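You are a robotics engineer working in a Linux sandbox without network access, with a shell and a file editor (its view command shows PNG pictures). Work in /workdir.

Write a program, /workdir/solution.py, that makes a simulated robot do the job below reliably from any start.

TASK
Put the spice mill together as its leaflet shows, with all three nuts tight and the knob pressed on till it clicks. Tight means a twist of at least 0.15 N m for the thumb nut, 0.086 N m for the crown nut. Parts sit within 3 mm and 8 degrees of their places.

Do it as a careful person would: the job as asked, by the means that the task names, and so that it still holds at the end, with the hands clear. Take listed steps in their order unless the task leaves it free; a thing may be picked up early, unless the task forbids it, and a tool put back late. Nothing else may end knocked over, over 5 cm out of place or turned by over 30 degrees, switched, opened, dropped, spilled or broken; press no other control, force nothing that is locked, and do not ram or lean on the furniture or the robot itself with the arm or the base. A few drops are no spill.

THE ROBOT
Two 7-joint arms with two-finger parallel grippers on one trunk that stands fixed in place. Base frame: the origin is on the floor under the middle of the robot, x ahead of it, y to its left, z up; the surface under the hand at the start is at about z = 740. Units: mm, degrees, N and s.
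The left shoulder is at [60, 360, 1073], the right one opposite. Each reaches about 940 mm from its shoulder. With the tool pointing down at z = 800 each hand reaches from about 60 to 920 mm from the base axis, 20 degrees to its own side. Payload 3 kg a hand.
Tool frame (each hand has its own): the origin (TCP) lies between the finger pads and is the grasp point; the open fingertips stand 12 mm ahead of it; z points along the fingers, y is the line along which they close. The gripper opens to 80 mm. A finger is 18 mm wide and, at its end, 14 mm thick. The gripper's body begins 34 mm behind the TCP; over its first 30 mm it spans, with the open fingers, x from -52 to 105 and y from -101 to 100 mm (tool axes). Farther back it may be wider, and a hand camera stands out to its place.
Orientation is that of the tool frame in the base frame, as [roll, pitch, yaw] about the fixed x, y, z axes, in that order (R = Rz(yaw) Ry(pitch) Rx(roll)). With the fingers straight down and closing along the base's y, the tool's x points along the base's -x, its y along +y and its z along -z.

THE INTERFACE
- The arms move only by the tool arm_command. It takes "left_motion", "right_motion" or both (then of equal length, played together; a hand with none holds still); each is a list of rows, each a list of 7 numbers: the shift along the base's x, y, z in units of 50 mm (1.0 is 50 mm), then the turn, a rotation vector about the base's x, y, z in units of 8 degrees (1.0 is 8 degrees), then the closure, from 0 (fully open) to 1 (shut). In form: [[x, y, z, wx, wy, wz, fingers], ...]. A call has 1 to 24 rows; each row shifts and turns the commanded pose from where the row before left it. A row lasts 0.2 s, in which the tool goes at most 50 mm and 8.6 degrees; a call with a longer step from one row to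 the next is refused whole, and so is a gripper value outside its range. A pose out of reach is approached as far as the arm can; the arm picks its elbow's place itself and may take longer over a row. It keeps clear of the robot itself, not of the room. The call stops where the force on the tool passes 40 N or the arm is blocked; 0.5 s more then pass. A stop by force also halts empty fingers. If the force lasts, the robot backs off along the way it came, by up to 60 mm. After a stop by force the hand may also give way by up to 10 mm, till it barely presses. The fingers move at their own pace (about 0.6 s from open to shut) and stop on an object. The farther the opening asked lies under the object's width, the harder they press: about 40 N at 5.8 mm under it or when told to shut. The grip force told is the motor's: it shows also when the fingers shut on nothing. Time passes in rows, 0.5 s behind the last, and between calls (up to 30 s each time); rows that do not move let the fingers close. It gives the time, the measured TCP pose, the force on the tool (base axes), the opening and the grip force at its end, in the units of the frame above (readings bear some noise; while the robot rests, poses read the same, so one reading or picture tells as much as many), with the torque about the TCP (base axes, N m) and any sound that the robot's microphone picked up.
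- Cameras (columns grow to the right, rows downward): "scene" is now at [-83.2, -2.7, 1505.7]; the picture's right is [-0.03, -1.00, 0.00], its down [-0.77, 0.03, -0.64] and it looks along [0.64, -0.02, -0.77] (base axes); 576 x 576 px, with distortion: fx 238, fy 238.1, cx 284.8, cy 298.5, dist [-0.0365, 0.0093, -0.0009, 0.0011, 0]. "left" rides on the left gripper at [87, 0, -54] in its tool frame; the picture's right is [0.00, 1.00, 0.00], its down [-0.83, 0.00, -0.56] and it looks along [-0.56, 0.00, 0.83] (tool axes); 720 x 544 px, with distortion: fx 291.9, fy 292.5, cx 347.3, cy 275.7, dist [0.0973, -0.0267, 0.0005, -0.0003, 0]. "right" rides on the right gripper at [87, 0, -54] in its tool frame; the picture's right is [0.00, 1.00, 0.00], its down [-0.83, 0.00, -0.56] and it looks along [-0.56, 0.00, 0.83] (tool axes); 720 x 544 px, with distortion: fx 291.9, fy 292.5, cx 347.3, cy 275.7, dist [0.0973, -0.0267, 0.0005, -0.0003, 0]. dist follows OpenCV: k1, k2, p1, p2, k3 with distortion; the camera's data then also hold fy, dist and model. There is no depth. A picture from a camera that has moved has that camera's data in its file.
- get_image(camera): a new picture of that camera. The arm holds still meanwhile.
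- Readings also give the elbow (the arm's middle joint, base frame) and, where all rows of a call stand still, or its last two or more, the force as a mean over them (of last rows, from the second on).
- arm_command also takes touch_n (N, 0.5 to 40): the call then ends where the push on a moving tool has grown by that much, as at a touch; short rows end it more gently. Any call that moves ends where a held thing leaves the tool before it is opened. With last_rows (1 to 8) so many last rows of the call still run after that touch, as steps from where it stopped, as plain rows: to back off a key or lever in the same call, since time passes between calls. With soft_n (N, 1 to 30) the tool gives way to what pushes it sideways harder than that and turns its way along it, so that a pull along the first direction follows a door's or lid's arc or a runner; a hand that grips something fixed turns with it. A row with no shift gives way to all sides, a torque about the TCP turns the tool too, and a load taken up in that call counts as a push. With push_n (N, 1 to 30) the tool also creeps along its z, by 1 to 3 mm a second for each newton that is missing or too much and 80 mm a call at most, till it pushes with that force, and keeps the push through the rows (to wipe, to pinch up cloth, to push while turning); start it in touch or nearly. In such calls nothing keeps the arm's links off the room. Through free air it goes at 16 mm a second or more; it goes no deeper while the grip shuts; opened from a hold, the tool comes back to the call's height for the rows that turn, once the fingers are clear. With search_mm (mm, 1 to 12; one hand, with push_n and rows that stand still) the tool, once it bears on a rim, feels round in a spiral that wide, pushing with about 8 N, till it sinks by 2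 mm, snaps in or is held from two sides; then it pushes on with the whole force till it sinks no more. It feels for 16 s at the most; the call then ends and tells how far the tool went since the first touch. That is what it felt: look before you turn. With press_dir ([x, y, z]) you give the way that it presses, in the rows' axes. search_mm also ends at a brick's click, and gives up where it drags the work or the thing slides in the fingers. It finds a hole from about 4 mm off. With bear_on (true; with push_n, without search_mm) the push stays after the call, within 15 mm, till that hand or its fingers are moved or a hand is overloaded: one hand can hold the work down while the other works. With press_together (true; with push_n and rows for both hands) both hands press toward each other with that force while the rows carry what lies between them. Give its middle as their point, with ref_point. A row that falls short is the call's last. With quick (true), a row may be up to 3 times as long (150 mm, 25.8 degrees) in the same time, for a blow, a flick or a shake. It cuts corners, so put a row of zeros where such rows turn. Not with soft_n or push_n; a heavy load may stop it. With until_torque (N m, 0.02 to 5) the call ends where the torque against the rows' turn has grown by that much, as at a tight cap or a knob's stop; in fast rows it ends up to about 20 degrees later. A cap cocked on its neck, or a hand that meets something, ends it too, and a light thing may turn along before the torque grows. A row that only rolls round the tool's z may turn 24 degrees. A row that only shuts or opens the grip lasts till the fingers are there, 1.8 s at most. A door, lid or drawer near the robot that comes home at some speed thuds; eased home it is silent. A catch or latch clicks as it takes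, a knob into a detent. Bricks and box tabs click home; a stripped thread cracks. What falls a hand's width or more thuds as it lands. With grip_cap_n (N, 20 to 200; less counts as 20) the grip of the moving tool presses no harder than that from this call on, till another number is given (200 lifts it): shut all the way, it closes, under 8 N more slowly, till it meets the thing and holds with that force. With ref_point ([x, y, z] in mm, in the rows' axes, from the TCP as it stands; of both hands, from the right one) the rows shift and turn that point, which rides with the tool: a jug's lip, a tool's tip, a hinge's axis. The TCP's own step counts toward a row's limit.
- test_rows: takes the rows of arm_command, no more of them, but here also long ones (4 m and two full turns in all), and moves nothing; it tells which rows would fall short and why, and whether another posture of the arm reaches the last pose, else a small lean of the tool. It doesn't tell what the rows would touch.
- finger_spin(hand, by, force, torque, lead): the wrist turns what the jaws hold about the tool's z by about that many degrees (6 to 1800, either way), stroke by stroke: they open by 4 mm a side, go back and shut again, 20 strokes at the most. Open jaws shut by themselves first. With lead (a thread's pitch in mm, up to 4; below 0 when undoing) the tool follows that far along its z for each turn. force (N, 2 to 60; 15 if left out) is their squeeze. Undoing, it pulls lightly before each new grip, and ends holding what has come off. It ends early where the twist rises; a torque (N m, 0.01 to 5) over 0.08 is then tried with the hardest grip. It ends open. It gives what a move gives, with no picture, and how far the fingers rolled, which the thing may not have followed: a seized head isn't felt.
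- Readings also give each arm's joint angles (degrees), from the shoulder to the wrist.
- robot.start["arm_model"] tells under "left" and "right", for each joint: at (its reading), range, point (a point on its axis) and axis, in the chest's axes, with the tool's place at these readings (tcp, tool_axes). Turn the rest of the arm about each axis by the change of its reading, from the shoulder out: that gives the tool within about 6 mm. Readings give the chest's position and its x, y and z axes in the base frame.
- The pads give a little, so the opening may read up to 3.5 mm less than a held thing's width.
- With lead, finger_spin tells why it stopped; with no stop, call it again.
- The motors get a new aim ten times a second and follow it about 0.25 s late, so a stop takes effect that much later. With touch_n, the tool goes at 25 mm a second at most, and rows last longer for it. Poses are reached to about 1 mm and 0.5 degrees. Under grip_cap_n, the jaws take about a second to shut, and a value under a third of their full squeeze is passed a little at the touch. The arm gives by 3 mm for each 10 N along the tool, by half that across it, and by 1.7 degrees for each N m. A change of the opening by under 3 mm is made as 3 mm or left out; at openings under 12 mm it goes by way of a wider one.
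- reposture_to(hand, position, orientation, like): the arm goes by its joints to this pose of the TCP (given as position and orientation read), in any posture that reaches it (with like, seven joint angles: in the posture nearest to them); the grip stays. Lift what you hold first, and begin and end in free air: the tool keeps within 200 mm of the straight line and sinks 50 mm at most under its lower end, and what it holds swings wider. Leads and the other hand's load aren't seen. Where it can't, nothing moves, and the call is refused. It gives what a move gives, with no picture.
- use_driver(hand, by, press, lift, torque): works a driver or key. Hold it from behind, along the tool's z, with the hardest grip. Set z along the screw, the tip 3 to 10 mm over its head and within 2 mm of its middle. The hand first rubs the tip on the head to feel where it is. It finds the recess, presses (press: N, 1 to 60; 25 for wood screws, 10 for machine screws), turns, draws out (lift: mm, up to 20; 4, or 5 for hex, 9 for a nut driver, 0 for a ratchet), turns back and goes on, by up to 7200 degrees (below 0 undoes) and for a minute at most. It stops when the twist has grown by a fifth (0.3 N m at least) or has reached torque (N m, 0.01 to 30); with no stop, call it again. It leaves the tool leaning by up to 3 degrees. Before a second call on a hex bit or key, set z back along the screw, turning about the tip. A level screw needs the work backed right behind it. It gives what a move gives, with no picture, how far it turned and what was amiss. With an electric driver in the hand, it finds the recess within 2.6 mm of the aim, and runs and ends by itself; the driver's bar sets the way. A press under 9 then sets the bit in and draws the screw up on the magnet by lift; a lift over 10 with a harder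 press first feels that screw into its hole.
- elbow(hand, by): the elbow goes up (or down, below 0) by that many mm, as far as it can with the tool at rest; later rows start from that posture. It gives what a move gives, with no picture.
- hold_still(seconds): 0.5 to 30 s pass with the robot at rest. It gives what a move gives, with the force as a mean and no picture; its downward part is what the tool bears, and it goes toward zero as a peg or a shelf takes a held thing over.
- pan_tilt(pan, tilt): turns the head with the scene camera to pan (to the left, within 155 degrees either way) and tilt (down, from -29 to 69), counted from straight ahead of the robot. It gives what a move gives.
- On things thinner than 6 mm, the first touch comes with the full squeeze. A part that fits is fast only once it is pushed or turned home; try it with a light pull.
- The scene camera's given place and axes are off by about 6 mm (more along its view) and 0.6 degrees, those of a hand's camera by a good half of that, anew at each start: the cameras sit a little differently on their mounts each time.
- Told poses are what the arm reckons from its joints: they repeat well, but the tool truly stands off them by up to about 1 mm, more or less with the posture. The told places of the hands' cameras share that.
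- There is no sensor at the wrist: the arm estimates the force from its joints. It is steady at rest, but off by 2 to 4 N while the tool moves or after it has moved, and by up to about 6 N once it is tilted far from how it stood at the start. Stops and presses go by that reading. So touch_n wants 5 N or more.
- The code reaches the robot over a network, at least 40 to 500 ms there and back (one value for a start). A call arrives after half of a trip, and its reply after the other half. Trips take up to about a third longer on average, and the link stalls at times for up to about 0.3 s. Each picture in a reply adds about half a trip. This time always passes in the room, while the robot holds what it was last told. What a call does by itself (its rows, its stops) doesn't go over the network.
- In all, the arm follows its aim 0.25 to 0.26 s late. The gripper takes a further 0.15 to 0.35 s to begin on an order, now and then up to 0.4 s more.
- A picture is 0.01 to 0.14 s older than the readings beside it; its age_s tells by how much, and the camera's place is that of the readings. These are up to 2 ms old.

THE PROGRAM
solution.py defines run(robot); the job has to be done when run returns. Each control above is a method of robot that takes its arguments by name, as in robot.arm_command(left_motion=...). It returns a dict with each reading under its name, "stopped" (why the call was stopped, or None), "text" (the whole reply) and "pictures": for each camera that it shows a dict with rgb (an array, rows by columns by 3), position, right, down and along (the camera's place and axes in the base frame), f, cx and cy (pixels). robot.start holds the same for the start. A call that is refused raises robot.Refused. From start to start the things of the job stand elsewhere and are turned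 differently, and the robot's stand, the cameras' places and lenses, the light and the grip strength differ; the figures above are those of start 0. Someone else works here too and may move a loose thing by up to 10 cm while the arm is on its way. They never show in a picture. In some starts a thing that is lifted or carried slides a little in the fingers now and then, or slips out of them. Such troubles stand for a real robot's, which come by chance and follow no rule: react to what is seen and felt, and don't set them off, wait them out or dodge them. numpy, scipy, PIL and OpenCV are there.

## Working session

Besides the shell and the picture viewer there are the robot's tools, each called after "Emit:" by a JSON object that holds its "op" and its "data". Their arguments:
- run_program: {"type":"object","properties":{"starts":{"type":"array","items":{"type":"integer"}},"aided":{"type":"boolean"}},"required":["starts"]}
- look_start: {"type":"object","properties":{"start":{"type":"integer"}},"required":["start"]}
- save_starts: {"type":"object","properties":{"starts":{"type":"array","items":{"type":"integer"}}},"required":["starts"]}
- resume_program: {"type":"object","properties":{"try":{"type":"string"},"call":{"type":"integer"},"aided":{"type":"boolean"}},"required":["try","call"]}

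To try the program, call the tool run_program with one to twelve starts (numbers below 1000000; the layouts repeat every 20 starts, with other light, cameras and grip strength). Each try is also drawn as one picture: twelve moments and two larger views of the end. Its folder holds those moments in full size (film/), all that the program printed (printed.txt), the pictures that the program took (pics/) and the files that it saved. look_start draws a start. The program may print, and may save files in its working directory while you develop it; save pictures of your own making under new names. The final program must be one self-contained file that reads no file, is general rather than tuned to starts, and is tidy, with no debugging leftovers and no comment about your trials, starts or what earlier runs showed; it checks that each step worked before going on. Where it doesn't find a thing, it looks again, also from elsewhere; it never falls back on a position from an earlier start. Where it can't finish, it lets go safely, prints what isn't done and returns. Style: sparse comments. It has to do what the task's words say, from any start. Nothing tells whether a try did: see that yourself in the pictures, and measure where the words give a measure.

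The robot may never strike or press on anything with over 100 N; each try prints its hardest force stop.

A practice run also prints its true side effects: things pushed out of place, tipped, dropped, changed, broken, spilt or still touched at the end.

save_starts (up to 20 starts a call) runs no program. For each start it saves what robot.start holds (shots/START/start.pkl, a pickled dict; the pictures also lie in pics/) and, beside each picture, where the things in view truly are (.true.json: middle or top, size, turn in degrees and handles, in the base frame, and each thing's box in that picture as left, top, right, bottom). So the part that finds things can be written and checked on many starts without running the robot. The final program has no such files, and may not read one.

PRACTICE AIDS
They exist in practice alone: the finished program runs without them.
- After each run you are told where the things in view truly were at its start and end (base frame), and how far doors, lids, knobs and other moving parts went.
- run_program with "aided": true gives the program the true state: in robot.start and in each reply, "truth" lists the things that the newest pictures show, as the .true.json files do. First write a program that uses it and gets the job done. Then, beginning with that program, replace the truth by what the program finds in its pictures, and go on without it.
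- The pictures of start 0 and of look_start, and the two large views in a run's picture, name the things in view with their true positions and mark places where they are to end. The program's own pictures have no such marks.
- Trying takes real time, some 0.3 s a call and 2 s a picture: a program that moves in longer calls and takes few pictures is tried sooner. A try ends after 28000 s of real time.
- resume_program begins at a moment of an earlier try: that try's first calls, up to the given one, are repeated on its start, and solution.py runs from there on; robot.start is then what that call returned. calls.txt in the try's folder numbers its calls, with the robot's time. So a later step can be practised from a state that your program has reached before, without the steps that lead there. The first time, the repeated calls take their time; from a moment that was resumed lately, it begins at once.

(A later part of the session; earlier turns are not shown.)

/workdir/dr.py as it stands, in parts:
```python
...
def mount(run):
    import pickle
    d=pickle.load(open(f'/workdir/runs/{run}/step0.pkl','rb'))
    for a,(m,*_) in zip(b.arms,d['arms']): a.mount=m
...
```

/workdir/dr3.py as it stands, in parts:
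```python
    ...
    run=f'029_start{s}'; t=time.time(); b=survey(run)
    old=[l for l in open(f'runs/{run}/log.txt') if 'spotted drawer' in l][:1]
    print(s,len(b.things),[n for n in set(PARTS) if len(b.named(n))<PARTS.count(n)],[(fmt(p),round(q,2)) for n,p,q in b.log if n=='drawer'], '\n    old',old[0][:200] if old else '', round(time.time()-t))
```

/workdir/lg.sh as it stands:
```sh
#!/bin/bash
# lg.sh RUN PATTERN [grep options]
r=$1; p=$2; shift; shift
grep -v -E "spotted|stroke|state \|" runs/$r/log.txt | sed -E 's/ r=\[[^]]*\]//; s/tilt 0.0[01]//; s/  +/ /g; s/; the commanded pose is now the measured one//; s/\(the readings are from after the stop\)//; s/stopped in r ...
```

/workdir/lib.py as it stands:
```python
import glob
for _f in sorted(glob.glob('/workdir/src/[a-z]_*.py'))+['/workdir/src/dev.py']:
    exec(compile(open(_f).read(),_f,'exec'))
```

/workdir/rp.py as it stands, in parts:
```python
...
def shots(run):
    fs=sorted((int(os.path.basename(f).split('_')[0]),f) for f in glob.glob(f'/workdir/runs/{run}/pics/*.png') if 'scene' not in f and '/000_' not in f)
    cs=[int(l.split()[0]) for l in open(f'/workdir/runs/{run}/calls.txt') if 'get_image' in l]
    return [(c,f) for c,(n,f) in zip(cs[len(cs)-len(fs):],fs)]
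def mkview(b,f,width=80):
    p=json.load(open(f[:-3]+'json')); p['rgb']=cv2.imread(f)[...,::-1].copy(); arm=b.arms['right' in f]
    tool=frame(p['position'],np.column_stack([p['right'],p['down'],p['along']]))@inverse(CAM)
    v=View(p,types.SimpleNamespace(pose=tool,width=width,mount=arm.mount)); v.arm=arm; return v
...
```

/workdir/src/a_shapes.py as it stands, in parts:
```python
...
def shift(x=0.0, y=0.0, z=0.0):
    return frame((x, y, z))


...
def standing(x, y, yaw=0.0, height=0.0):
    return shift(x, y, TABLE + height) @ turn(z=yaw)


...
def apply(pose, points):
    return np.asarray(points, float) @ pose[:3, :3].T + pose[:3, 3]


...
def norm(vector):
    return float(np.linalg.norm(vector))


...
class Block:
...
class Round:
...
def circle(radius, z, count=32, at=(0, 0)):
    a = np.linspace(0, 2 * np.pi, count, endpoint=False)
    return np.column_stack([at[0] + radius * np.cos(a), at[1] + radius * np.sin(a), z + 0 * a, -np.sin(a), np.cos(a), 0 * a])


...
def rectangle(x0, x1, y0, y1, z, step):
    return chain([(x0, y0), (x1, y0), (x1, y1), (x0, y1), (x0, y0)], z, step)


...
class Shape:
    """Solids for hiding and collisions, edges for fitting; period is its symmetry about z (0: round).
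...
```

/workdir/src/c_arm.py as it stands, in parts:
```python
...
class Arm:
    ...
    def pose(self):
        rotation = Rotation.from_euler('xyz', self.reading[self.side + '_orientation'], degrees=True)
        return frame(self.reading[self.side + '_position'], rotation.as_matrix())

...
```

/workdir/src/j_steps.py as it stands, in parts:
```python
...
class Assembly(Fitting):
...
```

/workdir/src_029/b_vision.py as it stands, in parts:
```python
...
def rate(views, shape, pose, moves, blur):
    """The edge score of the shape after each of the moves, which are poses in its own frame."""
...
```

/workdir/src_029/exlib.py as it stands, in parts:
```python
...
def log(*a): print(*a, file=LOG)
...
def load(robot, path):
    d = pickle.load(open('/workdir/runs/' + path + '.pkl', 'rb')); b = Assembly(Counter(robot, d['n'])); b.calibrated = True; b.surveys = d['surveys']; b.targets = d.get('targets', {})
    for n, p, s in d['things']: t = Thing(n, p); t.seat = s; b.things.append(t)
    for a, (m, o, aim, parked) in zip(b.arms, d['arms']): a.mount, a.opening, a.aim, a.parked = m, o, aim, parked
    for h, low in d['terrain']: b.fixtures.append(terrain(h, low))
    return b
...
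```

```bash
cd /workdir && echo 15; A=310 B=385 W=200 ./lg.sh 036_start15 "" | head -30; echo 18;  A=290 B=401 W=200 ./lg.sh 036_start18 "" | head -40;  A=480 B=520 W=200 ./lg.sh 036_start18 "" | head -12; grep -E "spotted spindle" runs/036_start1[58]/log.txt | cut -c1-200
```

```text
15
#53 c310 box box [630.23 -79.67 -0.23 yaw -82.35 ] d=[ 0.07 -0.39 -0.08] s=0.89 ERR [ 1.2 -0.7 -0.2] true yaw -82.0 tilt 0
#54 c310 held spacer [631.22 -79.69 183.32 yaw 37.40 tilt 2.36] d=[ 0.89 -0.9 -0.27] s=0.96 ERR [ 1.6 -0.9 0.3] true yaw 137.0 tilt 1
 c318 sink 42.0 left p=[630.6 -79.9 161.5] F=[-1.3 -0.4 -1.1] w=14.5 TOUCH 
 c319 sink 41.9 left p=[630.7 -79.8 161.4] F=[-1.2 -1.3 -1.5] w=14.9 TOUCH 
 c320 search 42.0 left p=[629.5 -81.7 161.5] F=[ 0.3 -0.1 4.7] w=14.5 ['the left tool went since the first touch: [-0.5, -2.2, 0.1]']
 c321 sink 42.0 left p=[629.2 -81.7 161.5] F=[-0.7 -1.2 0.6] w=14.5 TOUCH 
 c322 search 42.2 left p=[628.9 -84.5 161.7] F=[ 0.1 -0.3 2.2] w=14.5 ['the left tool went since the first touch: [-0.9, -2.3, 0.3]']
 c323 sink 42.5 left p=[629.7 -84.4 162. ] F=[-0.2 -0.9 -2.6] w=14.5 TOUCH 
 c324 search 42.3 left p=[630.6 -85.6 161.8] F=[-2.3 -1.6 3.9] w=14.5 ['the left tool went since the first touch: [1.6, -0.9, 0.0]']
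 c325 sink 42.2 left p=[631.1 -85.8 161.7] F=[-2. -2.5 -0.8] w=14.5 TOUCH 
 c326 search 42.5 left p=[630.7 -88. 162. ] F=[-0.9 4. 5.7] w=14.5 ['the left tool went since the first touch: [0.2, -2.3, 0.1]']
!!! TROUBLE sink:1368 < stack:1709 < <lambda>:1998 < work:2019 the spacer does not go down
#55 c335 held spacer [459.41 37.82 41.78 yaw 1.15 tilt 4.34] d=[ 0.27 -0.77 -0.32] s=0.98 ERR [ 0.7 -1.9 -0.3] true yaw 100.0 tilt 3
#56 c375 box box [629.37 -79.29 0.07 yaw -82.33 ] d=[ 0.54 -0.23 -0.13] s=0.62 ERR [ 0.4 -0.3 0.1] true yaw -82.0 tilt 0
#57 c379 found spacer [462.65 40.43 -0.26 yaw -0.00 ] d=[ 0. -0.24 0.11] s=0.82 ERR [ 0.7 -0.6 -0.3] true yaw 99.0 tilt 0
18
#57 c290 found cone [494.03 111.04 0.52 yaw 0.00 ] d=[0.16 0.21 0.86] s=0.90 ERR [0.3 1. 0.5] true yaw -173.0 tilt 0
#58 c296 held cone [493.49 111.44 0.98 yaw 0.00 tilt 0.73] d=[-0.49 0.44 0.46] s=0.82 ERR [-0.2 1.3 1. ] true yaw -173.0 tilt 0
#59 c301 box box [672.92 27.16 -0.57 yaw -88.66 ] d=[0.14 0.74 0.35] s=0.81 ERR [-0.1 1.2 -0.6] true yaw -89.0 tilt 0
#60 c301 held cone [672.93 26.78 183.02 yaw 30.70 tilt 0.45] d=[ 0.9 -0.23 -0.1 ] s=0.80 ERR [0.3 0.9 0. ] true yaw -141.0 tilt 0
 c309 sink -0.0 left p=[672.6 27.2 120.1] F=[1.3 0.9 0.6] w=27.4 
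#61 c314 seated cone [672.66 27.17 66.79 yaw 31.34 ] d=[-0.26 0.02 0.86] s=0.78 ERR [-0.1 1.3 -0.2] true yaw -141.0 tilt 0
=== done 3 the cone burr call 314 t=726.0
#62 c318 found ring [404.99 221.48 -0.35 yaw 75.40 ] d=[ 0.23 -0.23 0.51] s=0.84 ERR [-0. 0.5 -0.4] true yaw 76.0 tilt 0
#63 c327 held ring [405.32 221.20 -0.01 yaw 75.55 tilt 0.44] d=[ 0.15 -0.37 0.34] s=0.86 ERR [ 0.4 0.2 -0. ] true yaw 76.0 tilt 0
#64 c332 box box [672.82 27.68 -0.82 yaw -89.17 ] d=[-0.1 0.52 -0.24] s=0.70 ERR [-0.2 1.7 -0.8] true yaw -89.0 tilt 0
#65 c332 held ring [672.39 26.89 183.26 yaw 90.92 tilt 0.72] d=[ 0.04 -0.28 0.22] s=0.89 ERR [0.5 0.9 0.3] true yaw 91.0 tilt 0
 c340 sink -0.3 left p=[672.9 27.2 118.3] F=[ 0.9 1.2 -0.2] w=43.7 
#66 c345 seated ring [672.47 27.42 70.02 yaw 90.84 ] d=[-0.35 -0.26 0.84] s=0.70 ERR [-0.5 1.4 0. ] true yaw 91.0 tilt 0
=== done 4 the ring burr call 345 t=775.7
#67 c351 found spacer [591.18 -111.95 -1.25 yaw -0.00 ] d=[0.4 0.36 0.24] s=0.78 ERR [ 0.2 0. -1.3] true yaw -135.0 tilt 0
#68 c361 held spacer [590.36 -112.02 -1.00 yaw -0.03 tilt 2.35] d=[-0.83 -0.04 0.25] s=0.89 ERR [-0.3 0.2 -1. ] true yaw -126.0 tilt 0
#69 c366 box box [672.98 26.35 -1.34 yaw -88.99 ] d=[ 0.16 -1.33 -0.52] s=0.82 ERR [-0. 0.3 -1.3] true yaw -89.0 tilt 0
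#70 c366 held spacer [672.35 27.54 183.57 yaw 0.68 tilt 2.72] d=[-0.61 0.13 0.42] s=0.87 ERR [-0.2 -0.2 -0.4] true yaw -126.0 tilt 0
 c370 sink -0.4 right p=[672.1 26. 118.1] F=[0. 0.6 2.4] w=14.1 
#71 c375 seated spacer [672.86 26.60 85.06 yaw 1.01 ] d=[-0.12 0.26 -0.1 ] s=0.85 ERR [-0.1 -0.4 -1.9] true yaw -125.0 tilt 0
=== done 5 the spacer call 375 t=828.6
#72 c381 found hopper [684.57 355.95 -0.01 yaw -0.13 ] d=[ 0.38 -0.13 -0.1 ] s=0.79 ERR [-0.4 1. -0. ] true yaw -135.0 tilt 0
#73 c390 held hopper [684.47 356.17 0.15 yaw -0.13 tilt 0.21] d=[-0.11 0.37 0.17] s=0.68 ERR [-0.5 1.1 0.2] true yaw -135.0 tilt 0
#74 c393 box box [672.79 26.44 0.21 yaw -89.11 ] d=[-0.19 0.09 1.54] s=0.84 ERR [-0.2 0.4 0.2] true yaw -89.0 tilt 0
#75 c393 held hopper [670.81 26.99 184.40 yaw 46.03 tilt 1.08] d=[0.06 1.02 0.91] s=0.64 ERR [-0.3 0.6 1.4] true yaw -89.0 tilt 0
 c401 sink 32.7 left p=[672.8 25.9 155.5] F=[ 1. -0.2 -0.9] w=20.6 TOUCH 
#79 c481 held hopper [683.88 357.10 0.29 yaw -0.50 tilt 0.21] d=[0.45 0.39 0.12] s=0.70 ERR [-0.1 1. 0.3] true yaw -135.0 tilt 0
#80 c484 box box [672.86 26.96 -0.06 yaw -89.13 ] d=[0.12 0.5 0.89] s=0.78 ERR [-0.1 1. -0.1] true yaw -89.0 tilt 0
#81 c484 held hopper [672.29 27.46 183.01 yaw 45.68 tilt 0.49] d=[0.24 1.71 0.13] s=0.69 ERR [0.3 0.3 0. ] true yaw -89.0 tilt 0
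 c492 sink 0.4 left p=[673.9 27. 122.9] F=[ 1.1 -0.1 0.2] w=20.6 
#82 c497 seated hopper [673.50 26.69 79.18 yaw 45.62 ] d=[ 0.64 -0.27 1.23] s=0.80 ERR [-0.5 -0.3 1.2] true yaw -89.0 tilt 0
=== done 6 the hopper call 497 t=1075.4
#83 c503 found thumb nut [771.73 -187.52 -0.98 yaw 0.00 ] d=[-0.18 -0.47 0.22] s=0.87 ERR [ 0.1 -0.5 -1. ] true yaw 171.0 tilt 0
#84 c513 held thumb nut [771.70 -188.89 0.22 yaw -0.00 tilt 0.93] d=[-0.55 -1.23 1.19] s=0.78 ERR [ 0.1 -1.8 0.2] true yaw 171.0 tilt 0
#85 c516 box box [671.50 26.54 -0.25 yaw -88.38 ] d=[-1.36 -0.42 -0.19] s=0.72 ERR [-1.5 0.5 -0.2] true yaw -89.0 tilt 0
#86 c516 held thumb nut [615.49 -31.61 183.89 yaw -29.30 tilt 1.34] d=[-0.77 -0.43 0.77] s=0.69 ERR [-0.1 -0.7 -0.1] true yaw 142.0 tilt 0
runs/036_start15/log.txt:#1 c35 spotted spindle [621.87 85.71 6.85 yaw 10.33 tilt 0.00] d=[-0.05  0.28  0.86] r=[-0.  0.  0.] s=0.72 ERR [0.9 0.7 0.3] true yaw -80.0 tilt 0
runs/036_start15/log.txt:#1 c35 spotted spindle [915.60 68.94 8.91 yaw -90.58 tilt 92.60] d=[-0.94 -1.62  0.61] r=[-0.   -0.   -1.18] s=0.43 ERR [295.1  35.4 -51.4] true yaw -80.0 tilt 0
runs/036_start15/log.txt:#2 c35 spotted spindle [916.45 42.42 8.47 yaw -91.18 tilt 92.60] d=[-0.09 -2.13  0.16] r=[ 0.   -0.   -1.78] s=0.36 ERR [296.5   8.9 -51.9] true yaw -80.0 tilt 0
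runs/036_start15/log.txt:#3 c35 spotted spindle [915.23 104.68 8.34 yaw 93.22 tilt 92.60] d=[-1.14 -2.74  0.03] r=[-0.   -0.    1.41] s=0.44 ERR [297.1 -31.7 -52. ] true yaw -80.0 tilt 0
runs/036_start15/log.txt:#4 c35 spotted spindle [916.10 76.20 8.39 yaw 93.59 tilt 92.60] d=[-0.28  0.78  0.08] r=[-0.   -0.    1.78] s=0.44 ERR [298.3 -60.1 -51.9] true yaw -80.0 tilt 0
runs/036_start15/log.txt:#5 c35 spotted spindle [917.71 37.99 8.16 yaw 93.39 tilt 92.60] d=[ 1.33  0.56 -0.14] r=[-0.   -0.    1.59] s=0.48 ERR [299.8 -98.4 -52.2] true yaw -80.0 tilt 0
runs/036_start15/log.txt:#6 c35 spotted spindle [915.28 104.63 8.57 yaw -90.11 tilt 92.60] d=[-1.26  4.07  0.26] r=[ 0.   -0.   -0.72] s=0.47 ERR [294.4  71.1 -51.8] true yaw -80.0 tilt 0
runs/036_start18/log.txt:#1 c35 spotted spindle [712.76 256.40 6.21 yaw 76.56 tilt 0.00] d=[ 0.38 -0.09  0.69] r=[-0. -0.  0.] s=0.76 ERR [-0.2  0.4 -0.3] true yaw -103.0 tilt 0
runs/036_start18/log.txt:#1 c35 spotted spindle [810.98 185.21 9.14 yaw 92.31 tilt 92.60] d=[-1.4   1.79  0.83] r=[-0.  -0.   0.5] s=0.49 ERR [ 100.1 -122.2  -51.2] true yaw -103.0 tilt 0
runs/036_start18/log.txt:#2 c35 spotted spindle [811.28 207.37 8.89 yaw 92.24 tilt 92.60] d=[-1.1  -2.05  0.58] r=[-0.   -0.    0.43] s=0.47 ERR [ 100.3 -100.   -51.4] true yaw -103.0 tilt 0
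runs/036_start18/log.txt:#12 c89 spotted spindle [713.21 256.42 6.09 yaw 76.56 tilt 0.00] d=[ 0.45  0.03 -0.12] r=[0. 0. 0.] s=0.84 ERR [ 0.2  0.4 -0.4] true yaw -103.0 tilt 0
```

```bash
cd /workdir && echo 14; A=575 B=690 W=220 ./lg.sh 036_start14 "" | head -40; for s in 13 15 16 17 18 19 3; do echo $s; W=200 ./lg.sh 036_start$s "held crank|square|crank crank" | tail -n +1 | awk '/square/{f=1} f' | head -5; done
```

```text
14
#74 c578 box box [618.16 -103.37 -0.23 yaw -87.46 ] d=[ 1.51 0.76 -0.3 ] s=0.69 ERR [ 0.2 0.6 -0.2] true yaw -87.0 tilt 0
#75 c578 square square [617.83 -104.72 48.28 yaw 73.66 ] d=[-0.32 -1.35 0.51] s=0.80 
#76 c583 found crank [443.15 -193.59 -2.17 yaw 161.26 ] d=[ 0.41 0.16 -1.02] s=0.81 ERR [ 0.1 -0. -2.2] true yaw -18.0 tilt 0
 c585 EVENT stopped in row 1 (right hand): the force on the tool passed its limit at 40 N  ['stops so far: 1, the hardest at 40 N']
#77 c594 held crank [444.44 -193.41 -1.34 yaw 161.26 tilt 1.45] d=[1.27 0.13 0.83] s=0.63 ERR [ 1.1 0.2 -2.3] true yaw -18.0 tilt 0
#78 c598 box box [616.69 -104.10 -0.20 yaw -87.19 ] d=[-1.48 -0.73 0.02] s=0.80 ERR [-1.3 -0.1 -0.2] true yaw -87.0 tilt 0
#79 c598 held crank [551.75 -85.61 186.02 yaw -106.76 tilt 1.63] d=[-0.65 -1.85 2.26] s=0.68 ERR [-0.8 -2.3 0. ] true yaw 74.0 tilt 0
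 c605 sink 16.0 right p=[ 611.8 -120.9 163.6] F=[-2. -0.1 0.9] w=17.6 TOUCH 
 c606 sink 15.7 right p=[ 612.3 -120.5 163.3] F=[-1.3 -0.3 0.3] w=17.6 TOUCH 
 c607 search 15.8 right p=[ 615.3 -121.2 163.4] F=[-1.9 1.7 5.6] w=17.6 ['the right tool went since the first touch: [2.4, -0.1, 0.2]']
 c608 sink 15.2 right p=[ 615.4 -120.8 162.8] F=[-1.9 1.1 1.2] w=17.6 TOUCH 
 c609 search 15.1 right p=[ 617.9 -121.6 162.7] F=[-3.3 1.6 5.4] w=17.6 ['the right tool went since the first touch: [2.4, -0.2, 0.2]']
 c611 sink 14.9 right p=[ 619.9 -122.4 162.5] F=[-2.4 0.4 0.1] w=17.6 TOUCH 
 c612 search 15.1 right p=[ 621.4 -120. 162.7] F=[-2.7 -0.8 5. ] w=17.6 ['the right tool went since the first touch: [1.1, 2.2, 0.3]']
 c614 sink 15.1 right p=[ 619.3 -119.6 162.8] F=[-1.8 0. 0.4] w=17.6 TOUCH 
 c615 EVENT stopped in row 3 (right hand): it sank and bears again, or is held from two sides ['the right tool went since the first touch: [4.2, -1.5, -11.0]', 'stops so far: 1, the hardest at 40 N']
 c615 search 4.2 right p=[ 623.9 -120.7 151.7] F=[0.3 0.8 0.9] w=17.6 stopped in row 3 (right hand): it sank and bears again, or is held fro ['the right tool went since the first touch: [4.2, -1.5, -11.0]']
 c617 sink -0.6 right p=[ 628.5 -122. 146.9] F=[-2.1 -0.1 0.6] w=17.6 
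#80 c627 box box [617.40 -103.64 -1.06 yaw -87.27 ] d=[ 0.71 0.45 -0.86] s=0.77 ERR [-0.6 0.4 -1.1] true yaw -87.0 tilt 0
#81 c627 crank crank [617.43 -103.63 132.46 yaw 62.56 tilt 0.87] d=[0.05 0.02 0.52] s=0.25 ERR [-12.9 170.4 131.9] true yaw 107.0 tilt 0
!!! TROUBLE find_crank:1724 < fit_crank:1897 < work:2019 the crank does not show on the spindle
#82 c661 box box [617.49 -104.15 -0.50 yaw -87.28 ] d=[-0.02 -0.4 -0.63] s=0.68 ERR [-0.5 -0.2 -0.5] true yaw -87.0 tilt 0
#83 c665 box box [617.51 -103.60 -1.13 yaw -87.21 ] d=[ 0.03 0.55 -0.63] s=0.72 ERR [-0.5 0.4 -1.1] true yaw -87.0 tilt 0
#84 c665 square square [617.83 -103.75 47.55 yaw 79.85 ] d=[ 0.32 -0.15 0.67] s=0.82 
 c665 carry crank to [375.47 -46.35] pitch 0 tilt 0 right p=[ 618.1 -103.4 195. ] F=[-1.4 1.2 0. ] w=79.7 
#85 c669 found crank [657.31 -276.48 -0.79 yaw 106.63 ] d=[ 0.01 0.27 -1.3 ] s=0.91 ERR [ 0. 0. -0.8] true yaw 107.0 tilt 0
#86 c675 held crank [657.19 -276.80 -0.59 yaw 106.44 tilt 0.10] d=[-0.03 -0.29 0.2 ] s=0.65 ERR [ 0. -0.3 -0.5] true yaw 106.0 tilt 0
#87 c678 held crank [378.31 -43.63 42.88 yaw 46.97 tilt 0.85] d=[ 2.2 2.04 -2.19] s=0.78 ERR [ 1.8 1.6 -2.6] true yaw 47.0 tilt 0
#88 c689 found crank [377.00 -46.29 -0.17 yaw 46.86 ] d=[ 1.53 0.05 -0.17] s=0.79 ERR [ 0.6 -1. -0.2] true yaw 47.0 tilt 0
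13
#73 c649 square square [675.78 -12.60 48.90 yaw 78.38 ] d=[0.17 0.02 0.44] s=0.81 
#75 c659 held crank [487.19 102.26 0.68 yaw -49.59 tilt 0.09] d=[-0.06 0.47 -0.01] s=0.80 ERR [-0.5 -0.1 0.7] true yaw -50.0 tilt 0
#77 c662 held crank [606.77 -1.59 180.28 yaw -101.26 tilt 0.95] d=[-0.21 -4.32 -2.4 ] s=0.79 ERR [-0.2 -3.7 -2.1] true yaw -102.0 tilt 0
#79 c678 crank crank [675.93 -12.71 134.23 yaw -90.86 tilt 8.61] d=[ 0.25 -0.17 1.03] s=0.79 ERR [ 0.4 0.2 -0.3] true yaw -91.0 tilt 10
#88 c722 crank crank [676.14 -12.48 134.39 yaw -91.92 tilt 8.15] d=[ 0.43 0.34 -0.17] s=0.81 ERR [ 0.9 -0.5 0.2] true yaw -92.0 tilt 9
15
#93 c743 square square [629.88 -78.32 47.92 yaw 44.38 ] d=[0.49 0.5 0.38] s=0.78 
#95 c754 held crank [640.74 -360.39 -0.72 yaw 61.86 tilt 0.45] d=[0.11 0.74 0.09] s=0.80 ERR [-0.3 1.3 -0.4] true yaw 62.0 tilt 0
#97 c757 held crank [579.82 -126.78 182.84 yaw -45.27 tilt 0.52] d=[ 0.76 0.12 -0.01] s=0.72 ERR [ 0.1 0.6 -1. ] true yaw -45.0 tilt 1
#99 c777 crank crank [630.05 -77.93 134.25 yaw -77.91 tilt 8.63] d=[0.7 0.62 1.68] s=0.59 ERR [ 0.8 0.8 -0.3] true yaw -79.0 tilt 9
#106 c809 crank crank [631.16 -78.89 133.45 yaw -78.35 tilt 8.14] d=[-0.15 -0.8 -1.21] s=0.64 ERR [ 1.6 -1.2 -1.7] true yaw -78.0 tilt 8
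16
#73 c617 square square [629.56 -73.27 47.40 yaw 28.99 ] d=[-0.04 0.18 0.38] s=0.77 
#75 c631 held crank [589.52 -273.38 -0.45 yaw -94.98 tilt 0.36] d=[-0.81 0.37 -0.51] s=0.80 ERR [-0.6 -0.3 -0.7] true yaw -95.0 tilt 1
#77 c634 held crank [567.35 -105.21 181.68 yaw -60.86 tilt 0.88] d=[-1.1 1. -1.74] s=0.70 ERR [-1.1 1.2 -1.9] true yaw -61.0 tilt 0
#79 c654 crank crank [628.64 -73.33 134.56 yaw -73.72 tilt 8.43] d=[-0.5 0.38 2.44] s=0.70 ERR [-2. 1.1 0.2] true yaw -73.0 tilt 10
#86 c689 crank crank [629.75 -73.77 133.63 yaw -74.30 tilt 5.88] d=[ 0.63 -0.59 -1.59] s=0.77 ERR [-0.3 -0.2 -0.1] true yaw -73.0 tilt 8
17
#89 c619 square square [659.25 -46.61 49.89 yaw 38.86 ] d=[0.35 0.31 0.33] s=0.74 
#91 c633 held crank [843.36 -409.23 -0.68 yaw 14.35 tilt 1.13] d=[ 3.84 0.98 -1.53] s=0.81 ERR [4. 1.7 0. ] true yaw 14.0 tilt 0
#92 c636 held crank [414.90 -43.86 45.29 yaw 44.30 tilt 0.24] d=[ 1.84 1.46 -0.03] s=0.75 ERR [2.6 2.2 0.4] true yaw 45.0 tilt 0
#94 c656 held crank [415.23 -44.89 -1.28 yaw 44.46 tilt 0.71] d=[ 1.28 1.52 -1.68] s=0.71 ERR [ 1.8 1.2 -0.8] true yaw 45.0 tilt 0
#96 c659 held crank [604.08 -93.18 180.56 yaw -50.60 tilt 0.71] d=[ 0.93 -1.33 -1.21] s=0.67 ERR [ 0.8 -0.9 -0. ] true yaw -50.0 tilt 0
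18
#108 c798 square square [672.41 26.62 46.82 yaw 129.71 ] d=[0.68 0.1 0.35] s=0.70 
#110 c813 held crank [609.05 -162.23 -2.24 yaw -23.31 tilt 0.93] d=[ 1.8 -0.78 -1.2 ] s=0.87 ERR [ 2. -0.4 -1.7] true yaw -23.0 tilt 0
#112 c816 held crank [617.05 -18.50 183.77 yaw -50.29 tilt 0.59] d=[ 0.03 -0.61 0.47] s=0.80 ERR [-0. -0.1 -0.9] true yaw -50.0 tilt 0
#114 c839 crank crank [672.08 28.09 134.39 yaw -86.84 tilt 8.14] d=[0.5 0.26 1.96] s=0.76 ERR [0.1 2.1 0.2] true yaw -87.0 tilt 9
#121 c875 crank crank [672.17 27.77 133.71 yaw -87.04 tilt 7.36] d=[ 0.25 0.09 -0.85] s=0.77 ERR [ 0.1 0.8 -1. ] true yaw -87.0 tilt 9
19
#69 c598 square square [652.06 53.89 47.87 yaw 25.37 ] d=[0.31 0.01 0.69] s=0.85 
#71 c613 held crank [655.14 -157.41 -1.29 yaw 13.07 tilt 1.55] d=[-0.88 -0.22 -0.04] s=0.81 ERR [-1.5 -0.2 -2.3] true yaw 13.0 tilt 0
#73 c616 held crank [589.67 22.20 183.61 yaw -63.99 tilt 0.38] d=[ 0.06 -0.48 0.16] s=0.80 ERR [-0.6 0.8 -0.5] true yaw -64.0 tilt 0
#75 c633 crank crank [652.05 52.91 134.01 yaw -75.02 tilt 8.34] d=[ 0.29 -0.03 1.74] s=0.73 ERR [-0.4 0.1 -0.3] true yaw -75.0 tilt 9
#84 c668 crank crank [652.56 53.85 133.59 yaw -75.55 tilt 8.04] d=[ 0.67 0.17 -0.35] s=0.89 ERR [-0.2 1. -0.6] true yaw -75.0 tilt 9
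3
#128 c810 square square [654.32 51.72 48.25 yaw 72.39 ] d=[-0.49 0.41 1.26] s=0.89 
#130 c824 held crank [548.06 -198.65 -1.07 yaw -14.83 tilt 0.20] d=[-1.65 0.47 -1.68] s=0.85 ERR [-1.1 0.1 -1.2] true yaw -15.0 tilt 0
#132 c827 held crank [586.32 71.68 182.47 yaw -107.18 tilt 1.50] d=[-0.12 -0.07 -0.41] s=0.68 ERR [-1.4 -2. -0.5] true yaw -107.0 tilt 0
#134 c847 crank crank [654.63 51.72 132.48 yaw -95.44 tilt 4.39] d=[-0.19 0.29 0.55] s=0.46 ERR [0.1 1.2 0.7] true yaw -97.0 tilt 9
#141 c877 crank crank [657.53 50.70 133.69 yaw -97.27 tilt 8.35] d=[ 1.25 -0.34 -0.04] s=0.74 ERR [ 1.8 -0.1 -0.6] true yaw -97.0 tilt 9
```

```bash
cd /workdir && p() { awk -v a=$2 -v b=$3 '$1>=a && $1<=b' runs/036_start$1/calls.txt | cut -c1-260; echo; }; p 13 104 112; p 17 49 67; p 14 584 588; A=844 B=945 W=200 ./lg.sh 036_start17 "knob"
```

```text
104 223.0 s arm_command
105 224.2 s arm_command
106 230.9 s arm_command
107 232.6 s arm_command
108 237.7 s arm_command
109 240.6 s arm_command
110 241.9 s arm_command
111 242.9 s arm_command
112 243.8 s arm_command

49 110.0 s arm_command
50 113.7 s arm_command
51 113.9 s get_image
52 115.3 s arm_command
53 116.8 s arm_command
54 118.0 s arm_command
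55 119.1 s arm_command
56 119.9 s arm_command
57 121.0 s arm_command
58 129.6 s elbow
59 132.9 s arm_command
60 133.1 s get_image
61 136.1 s arm_command
62 136.3 s get_image
63 138.3 s arm_command
64 139.4 s arm_command
65 145.8 s arm_command
66 150.4 s arm_command
67 154.6 s arm_command

584 1062.2 s arm_command
585 1064.1 s arm_command
586 1065.0 s arm_command
587 1066.2 s arm_command
588 1067.4 s arm_command

 c844 carry knob to [460. -0.] pitch 47 tilt 6 right p=[ 432. -439.9 279.8] F=[-1.6 2.5 -1.8] w=39.8 
#109 c849 found knob [504.91 -363.88 15.38 yaw 23.90 tilt 90.00] d=[0.68 0.77 0.8 ] s=0.74 ERR [ 0.5 -0.1 2.4] true yaw -163.0 tilt 90
#110 c856 held knob [504.85 -363.67 15.28 yaw -157.00 tilt 90.73] d=[-0.01 0.09 -0.1 ] s=0.78 ERR [0.4 0.1 2.1] true yaw -76.0 tilt 90
#111 c860 held knob [461.84 -0.08 45.86 yaw 54.27 tilt 5.81] d=[0.46 0.77 0.43] s=0.79 ERR [-0.2 0.3 1.8] true yaw -126.0 tilt 6
!!! TROUBLE put_down:1382 < carry:1454 < fetch:1481 < bring:1675 < press_knob:1939 < work:2019 the knob met something on its way down
#112 c872 held knob [504.91 -363.39 58.87 yaw -65.22 tilt 89.99] d=[-0.14 -0.68 -1.11] s=0.69 ERR [1.5 0.5 1.9] true yaw -164.0 tilt 90
 c913 carry knob to [460. -0.] pitch 47 tilt 6 right p=[640.3 -56.4 200.2] F=[-2.5 3. -1.2] w=80.0 
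#114 c917 found knob [504.52 -362.59 15.39 yaw -168.03 tilt 90.00] d=[0.55 1.2 1.04] s=0.70 ERR [1.1 0.3 2.4] true yaw 114.0 tilt 90
#115 c927 held knob [504.85 -362.39 14.69 yaw 24.14 tilt 88.20] d=[ 0.33 0.2 -0.7 ] s=0.81 ERR [1.4 0.5 2.2] true yaw -74.0 tilt 90
#116 c930 held knob [457.09 0.06 45.41 yaw 54.15 tilt 6.03] d=[0.03 0.8 0.46] s=0.78 ERR [-0.9 0.5 1.3] true yaw -126.0 tilt 6
#117 c940 found knob [457.64 -0.23 1.64 yaw 54.31 ] d=[-2.36 -0.23 1.64] s=0.70 ERR [-0.4 0.8 1.6] true yaw -126.0 tilt 0
```

```bash
cd /workdir && python3 - <<'E'
from rp import *
import re
b=Assembly(R)
for s in (13,15,16,18,19):
    run=f'036_start{s}'
    d=pickle.load(open(f'runs/{run}/step0.pkl','rb'))
    for a,(m,*_) in zip(b.arms,d['arms']): a.mount=m
    sh=dict(shots(run)); keys=sorted(sh)
    for l in open(f'runs/{run}/log.txt'):
        m=re.match(r'#\d+ c(\d+) found crank \[(\S+) (\S+) (\S+) yaw (\S+)',l)
        if m:
            c=int(m[1]); i=keys.index(c); pose=standing(float(m[2]),float(m[3]),float(m[5]),float(m[4]))
            vs=[mkview(b,sh[k],38) for k in keys[i-1:i+1]]
            pin=Shape([Round(8,20,3,outline=True)],[circle(3,20,16)])
            xs=np.arange(66,76,.5); sc=[rate(vs,pin,pose@shift(x),[np.eye(4)],0.6)[0] for x in xs]
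            hole=Shape([Block(-10,10,-9,9,0,8)],[rectangle(-3.5,3.5,-3.5,3.5,8,1.0)])
            hs=np.arange(-3,3,.25); s2=[rate(vs,hole,pose@shift(x),[np.eye(4)],0.6)[0] for x in hs]
            print(s,xs[np.argmax(sc)],round(max(sc),2),hs[np.argmax(s2)],round(max(s2),2))
sh=shots('036_start12'); print([c for c,f in sh][:60])
E
grep -v spotted runs/036_start12/log.txt | sed -n 8,16p | cut -c1-220
```

```text
13 70.5 0.33 0.0 0.62
15 70.5 0.3 0.25 0.63
16 70.5 0.44 0.5 0.63
18 70.5 0.37 0.0 0.67
19 70.5 0.26 -0.5 0.58
[3, 5, 7, 9, 12, 14, 16, 18, 20, 22, 24, 26, 30, 32, 34, 36, 40, 42, 55, 57, 60, 62, 71, 74, 82, 84, 86, 88, 90, 94, 96, 98, 100, 102, 104, 106, 108, 111, 113, 115, 117, 120, 122, 124, 126, 128, 133, 135, 137, 139, 141, 143, 145, 147, 150, 153, 155, 157, 160, 162]
#23 c74 held drawer [397.22 310.08 44.20 yaw 149.71 tilt 0.16] d=[ 0.16 -0.51 -1.36] r=[-0.1   0.12 -0.04] s=0.80 ERR [ 0.3 -0.6 -0.1] true yaw 150.0 tilt 0
!!! TROUBLE vantage:1270 < looks:1278 < pick:1308 < fetch:1484 < insert_drawer:1806 < work:2019 there is no place to look from
  c82 state | t=196.3 left p=[389.4 296.8 209.8] F=[-1.   1.4 -0.2] w=78.4  
  c82 state | t=196.3 right p=[ 430.1 -439.9  280.4] F=[ 1.1 -1.1 -0.1] w=39.6  
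#24 c117 box box [596.54 -115.98 -0.07 yaw -83.16 tilt 0.01] d=[-0.03  0.03 -0.04] r=[ 0.   -0.   -0.02] s=0.67 ERR [-0.5  0.  -0.1] true yaw -83.0 tilt 0
!!! TROUBLE vantage:1270 < looks:1278 < pick:1308 < fetch:1484 < insert_drawer:1806 < work:2019 there is no place to look from
  c120 state | t=282.7 left p=[388.5 296.2 209.8] F=[0.8 0.4 0.9] w=78.4  
  c120 state | t=282.7 right p=[ 429.9 -439.2  279.8] F=[ 0.7 -0.8 -0.3] w=79.6  
#25 c157 box box [596.42 -116.04 -0.09 yaw -83.15 tilt 0.01] d=[-0.04  0.02 -0.03] r=[ 0. -0. -0.] s=0.67 ERR [-0.6 -0.  -0.1] true yaw -83.0 tilt 0
```

```bash
cd /workdir && python3 - <<'E'
from lib import *
st=pickle.load(open('shots/1/start.pkl','rb')); m=st['arm_model']['left']
print(m.keys() if isinstance(m,dict) else type(m))
J=m['joints']
for j in J: print(j)
sh=np.array(J[1]['point']); el=np.array(J[3]['point']); ax=np.array(J[3]['axis']); wr=np.array(J[5]['point'])
for a in (123,150,160,165,170,175):
    w=el+Rotation.from_rotvec(ax*(a-J[3]['at']),degrees=True).apply(wr-el); print(a,norm(w-sh))
E
```

```text
dict_keys(['at', 'range', 'point', 'axis', 'slides', 'tcp', 'tool_axes'])Traceback (most recent call last):
  File "<stdin>", line 4, in <module>
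KeyError: 'joints'
```

```bash
cd /workdir && python3 - <<'E'
from lib import *
st=pickle.load(open('shots/1/start.pkl','rb')); m=st['arm_model']['left']
print(m['range'])
P=np.array(m['point']); ax=np.array(m['axis'][3])
for a in (123,150,160,165,170,175):
    w=P[3]+Rotation.from_rotvec(ax*(a-m['at'][3]),degrees=True).apply(P[5]-P[3]); print(a,norm(w-P[1]))
E
```

```text
[[-164.0, 164.0], [-99.0, 99.0], [-164.0, 164.0], [6.0, 174.0], [-164.0, 164.0], [-33.0, 179.0], [-209.0, 119.0]]
123 482.6777120372863
150 346.7918937549393
160 291.80561156604205
165 263.69477053786534
170 235.32000638515765
175 206.83324711906027
```

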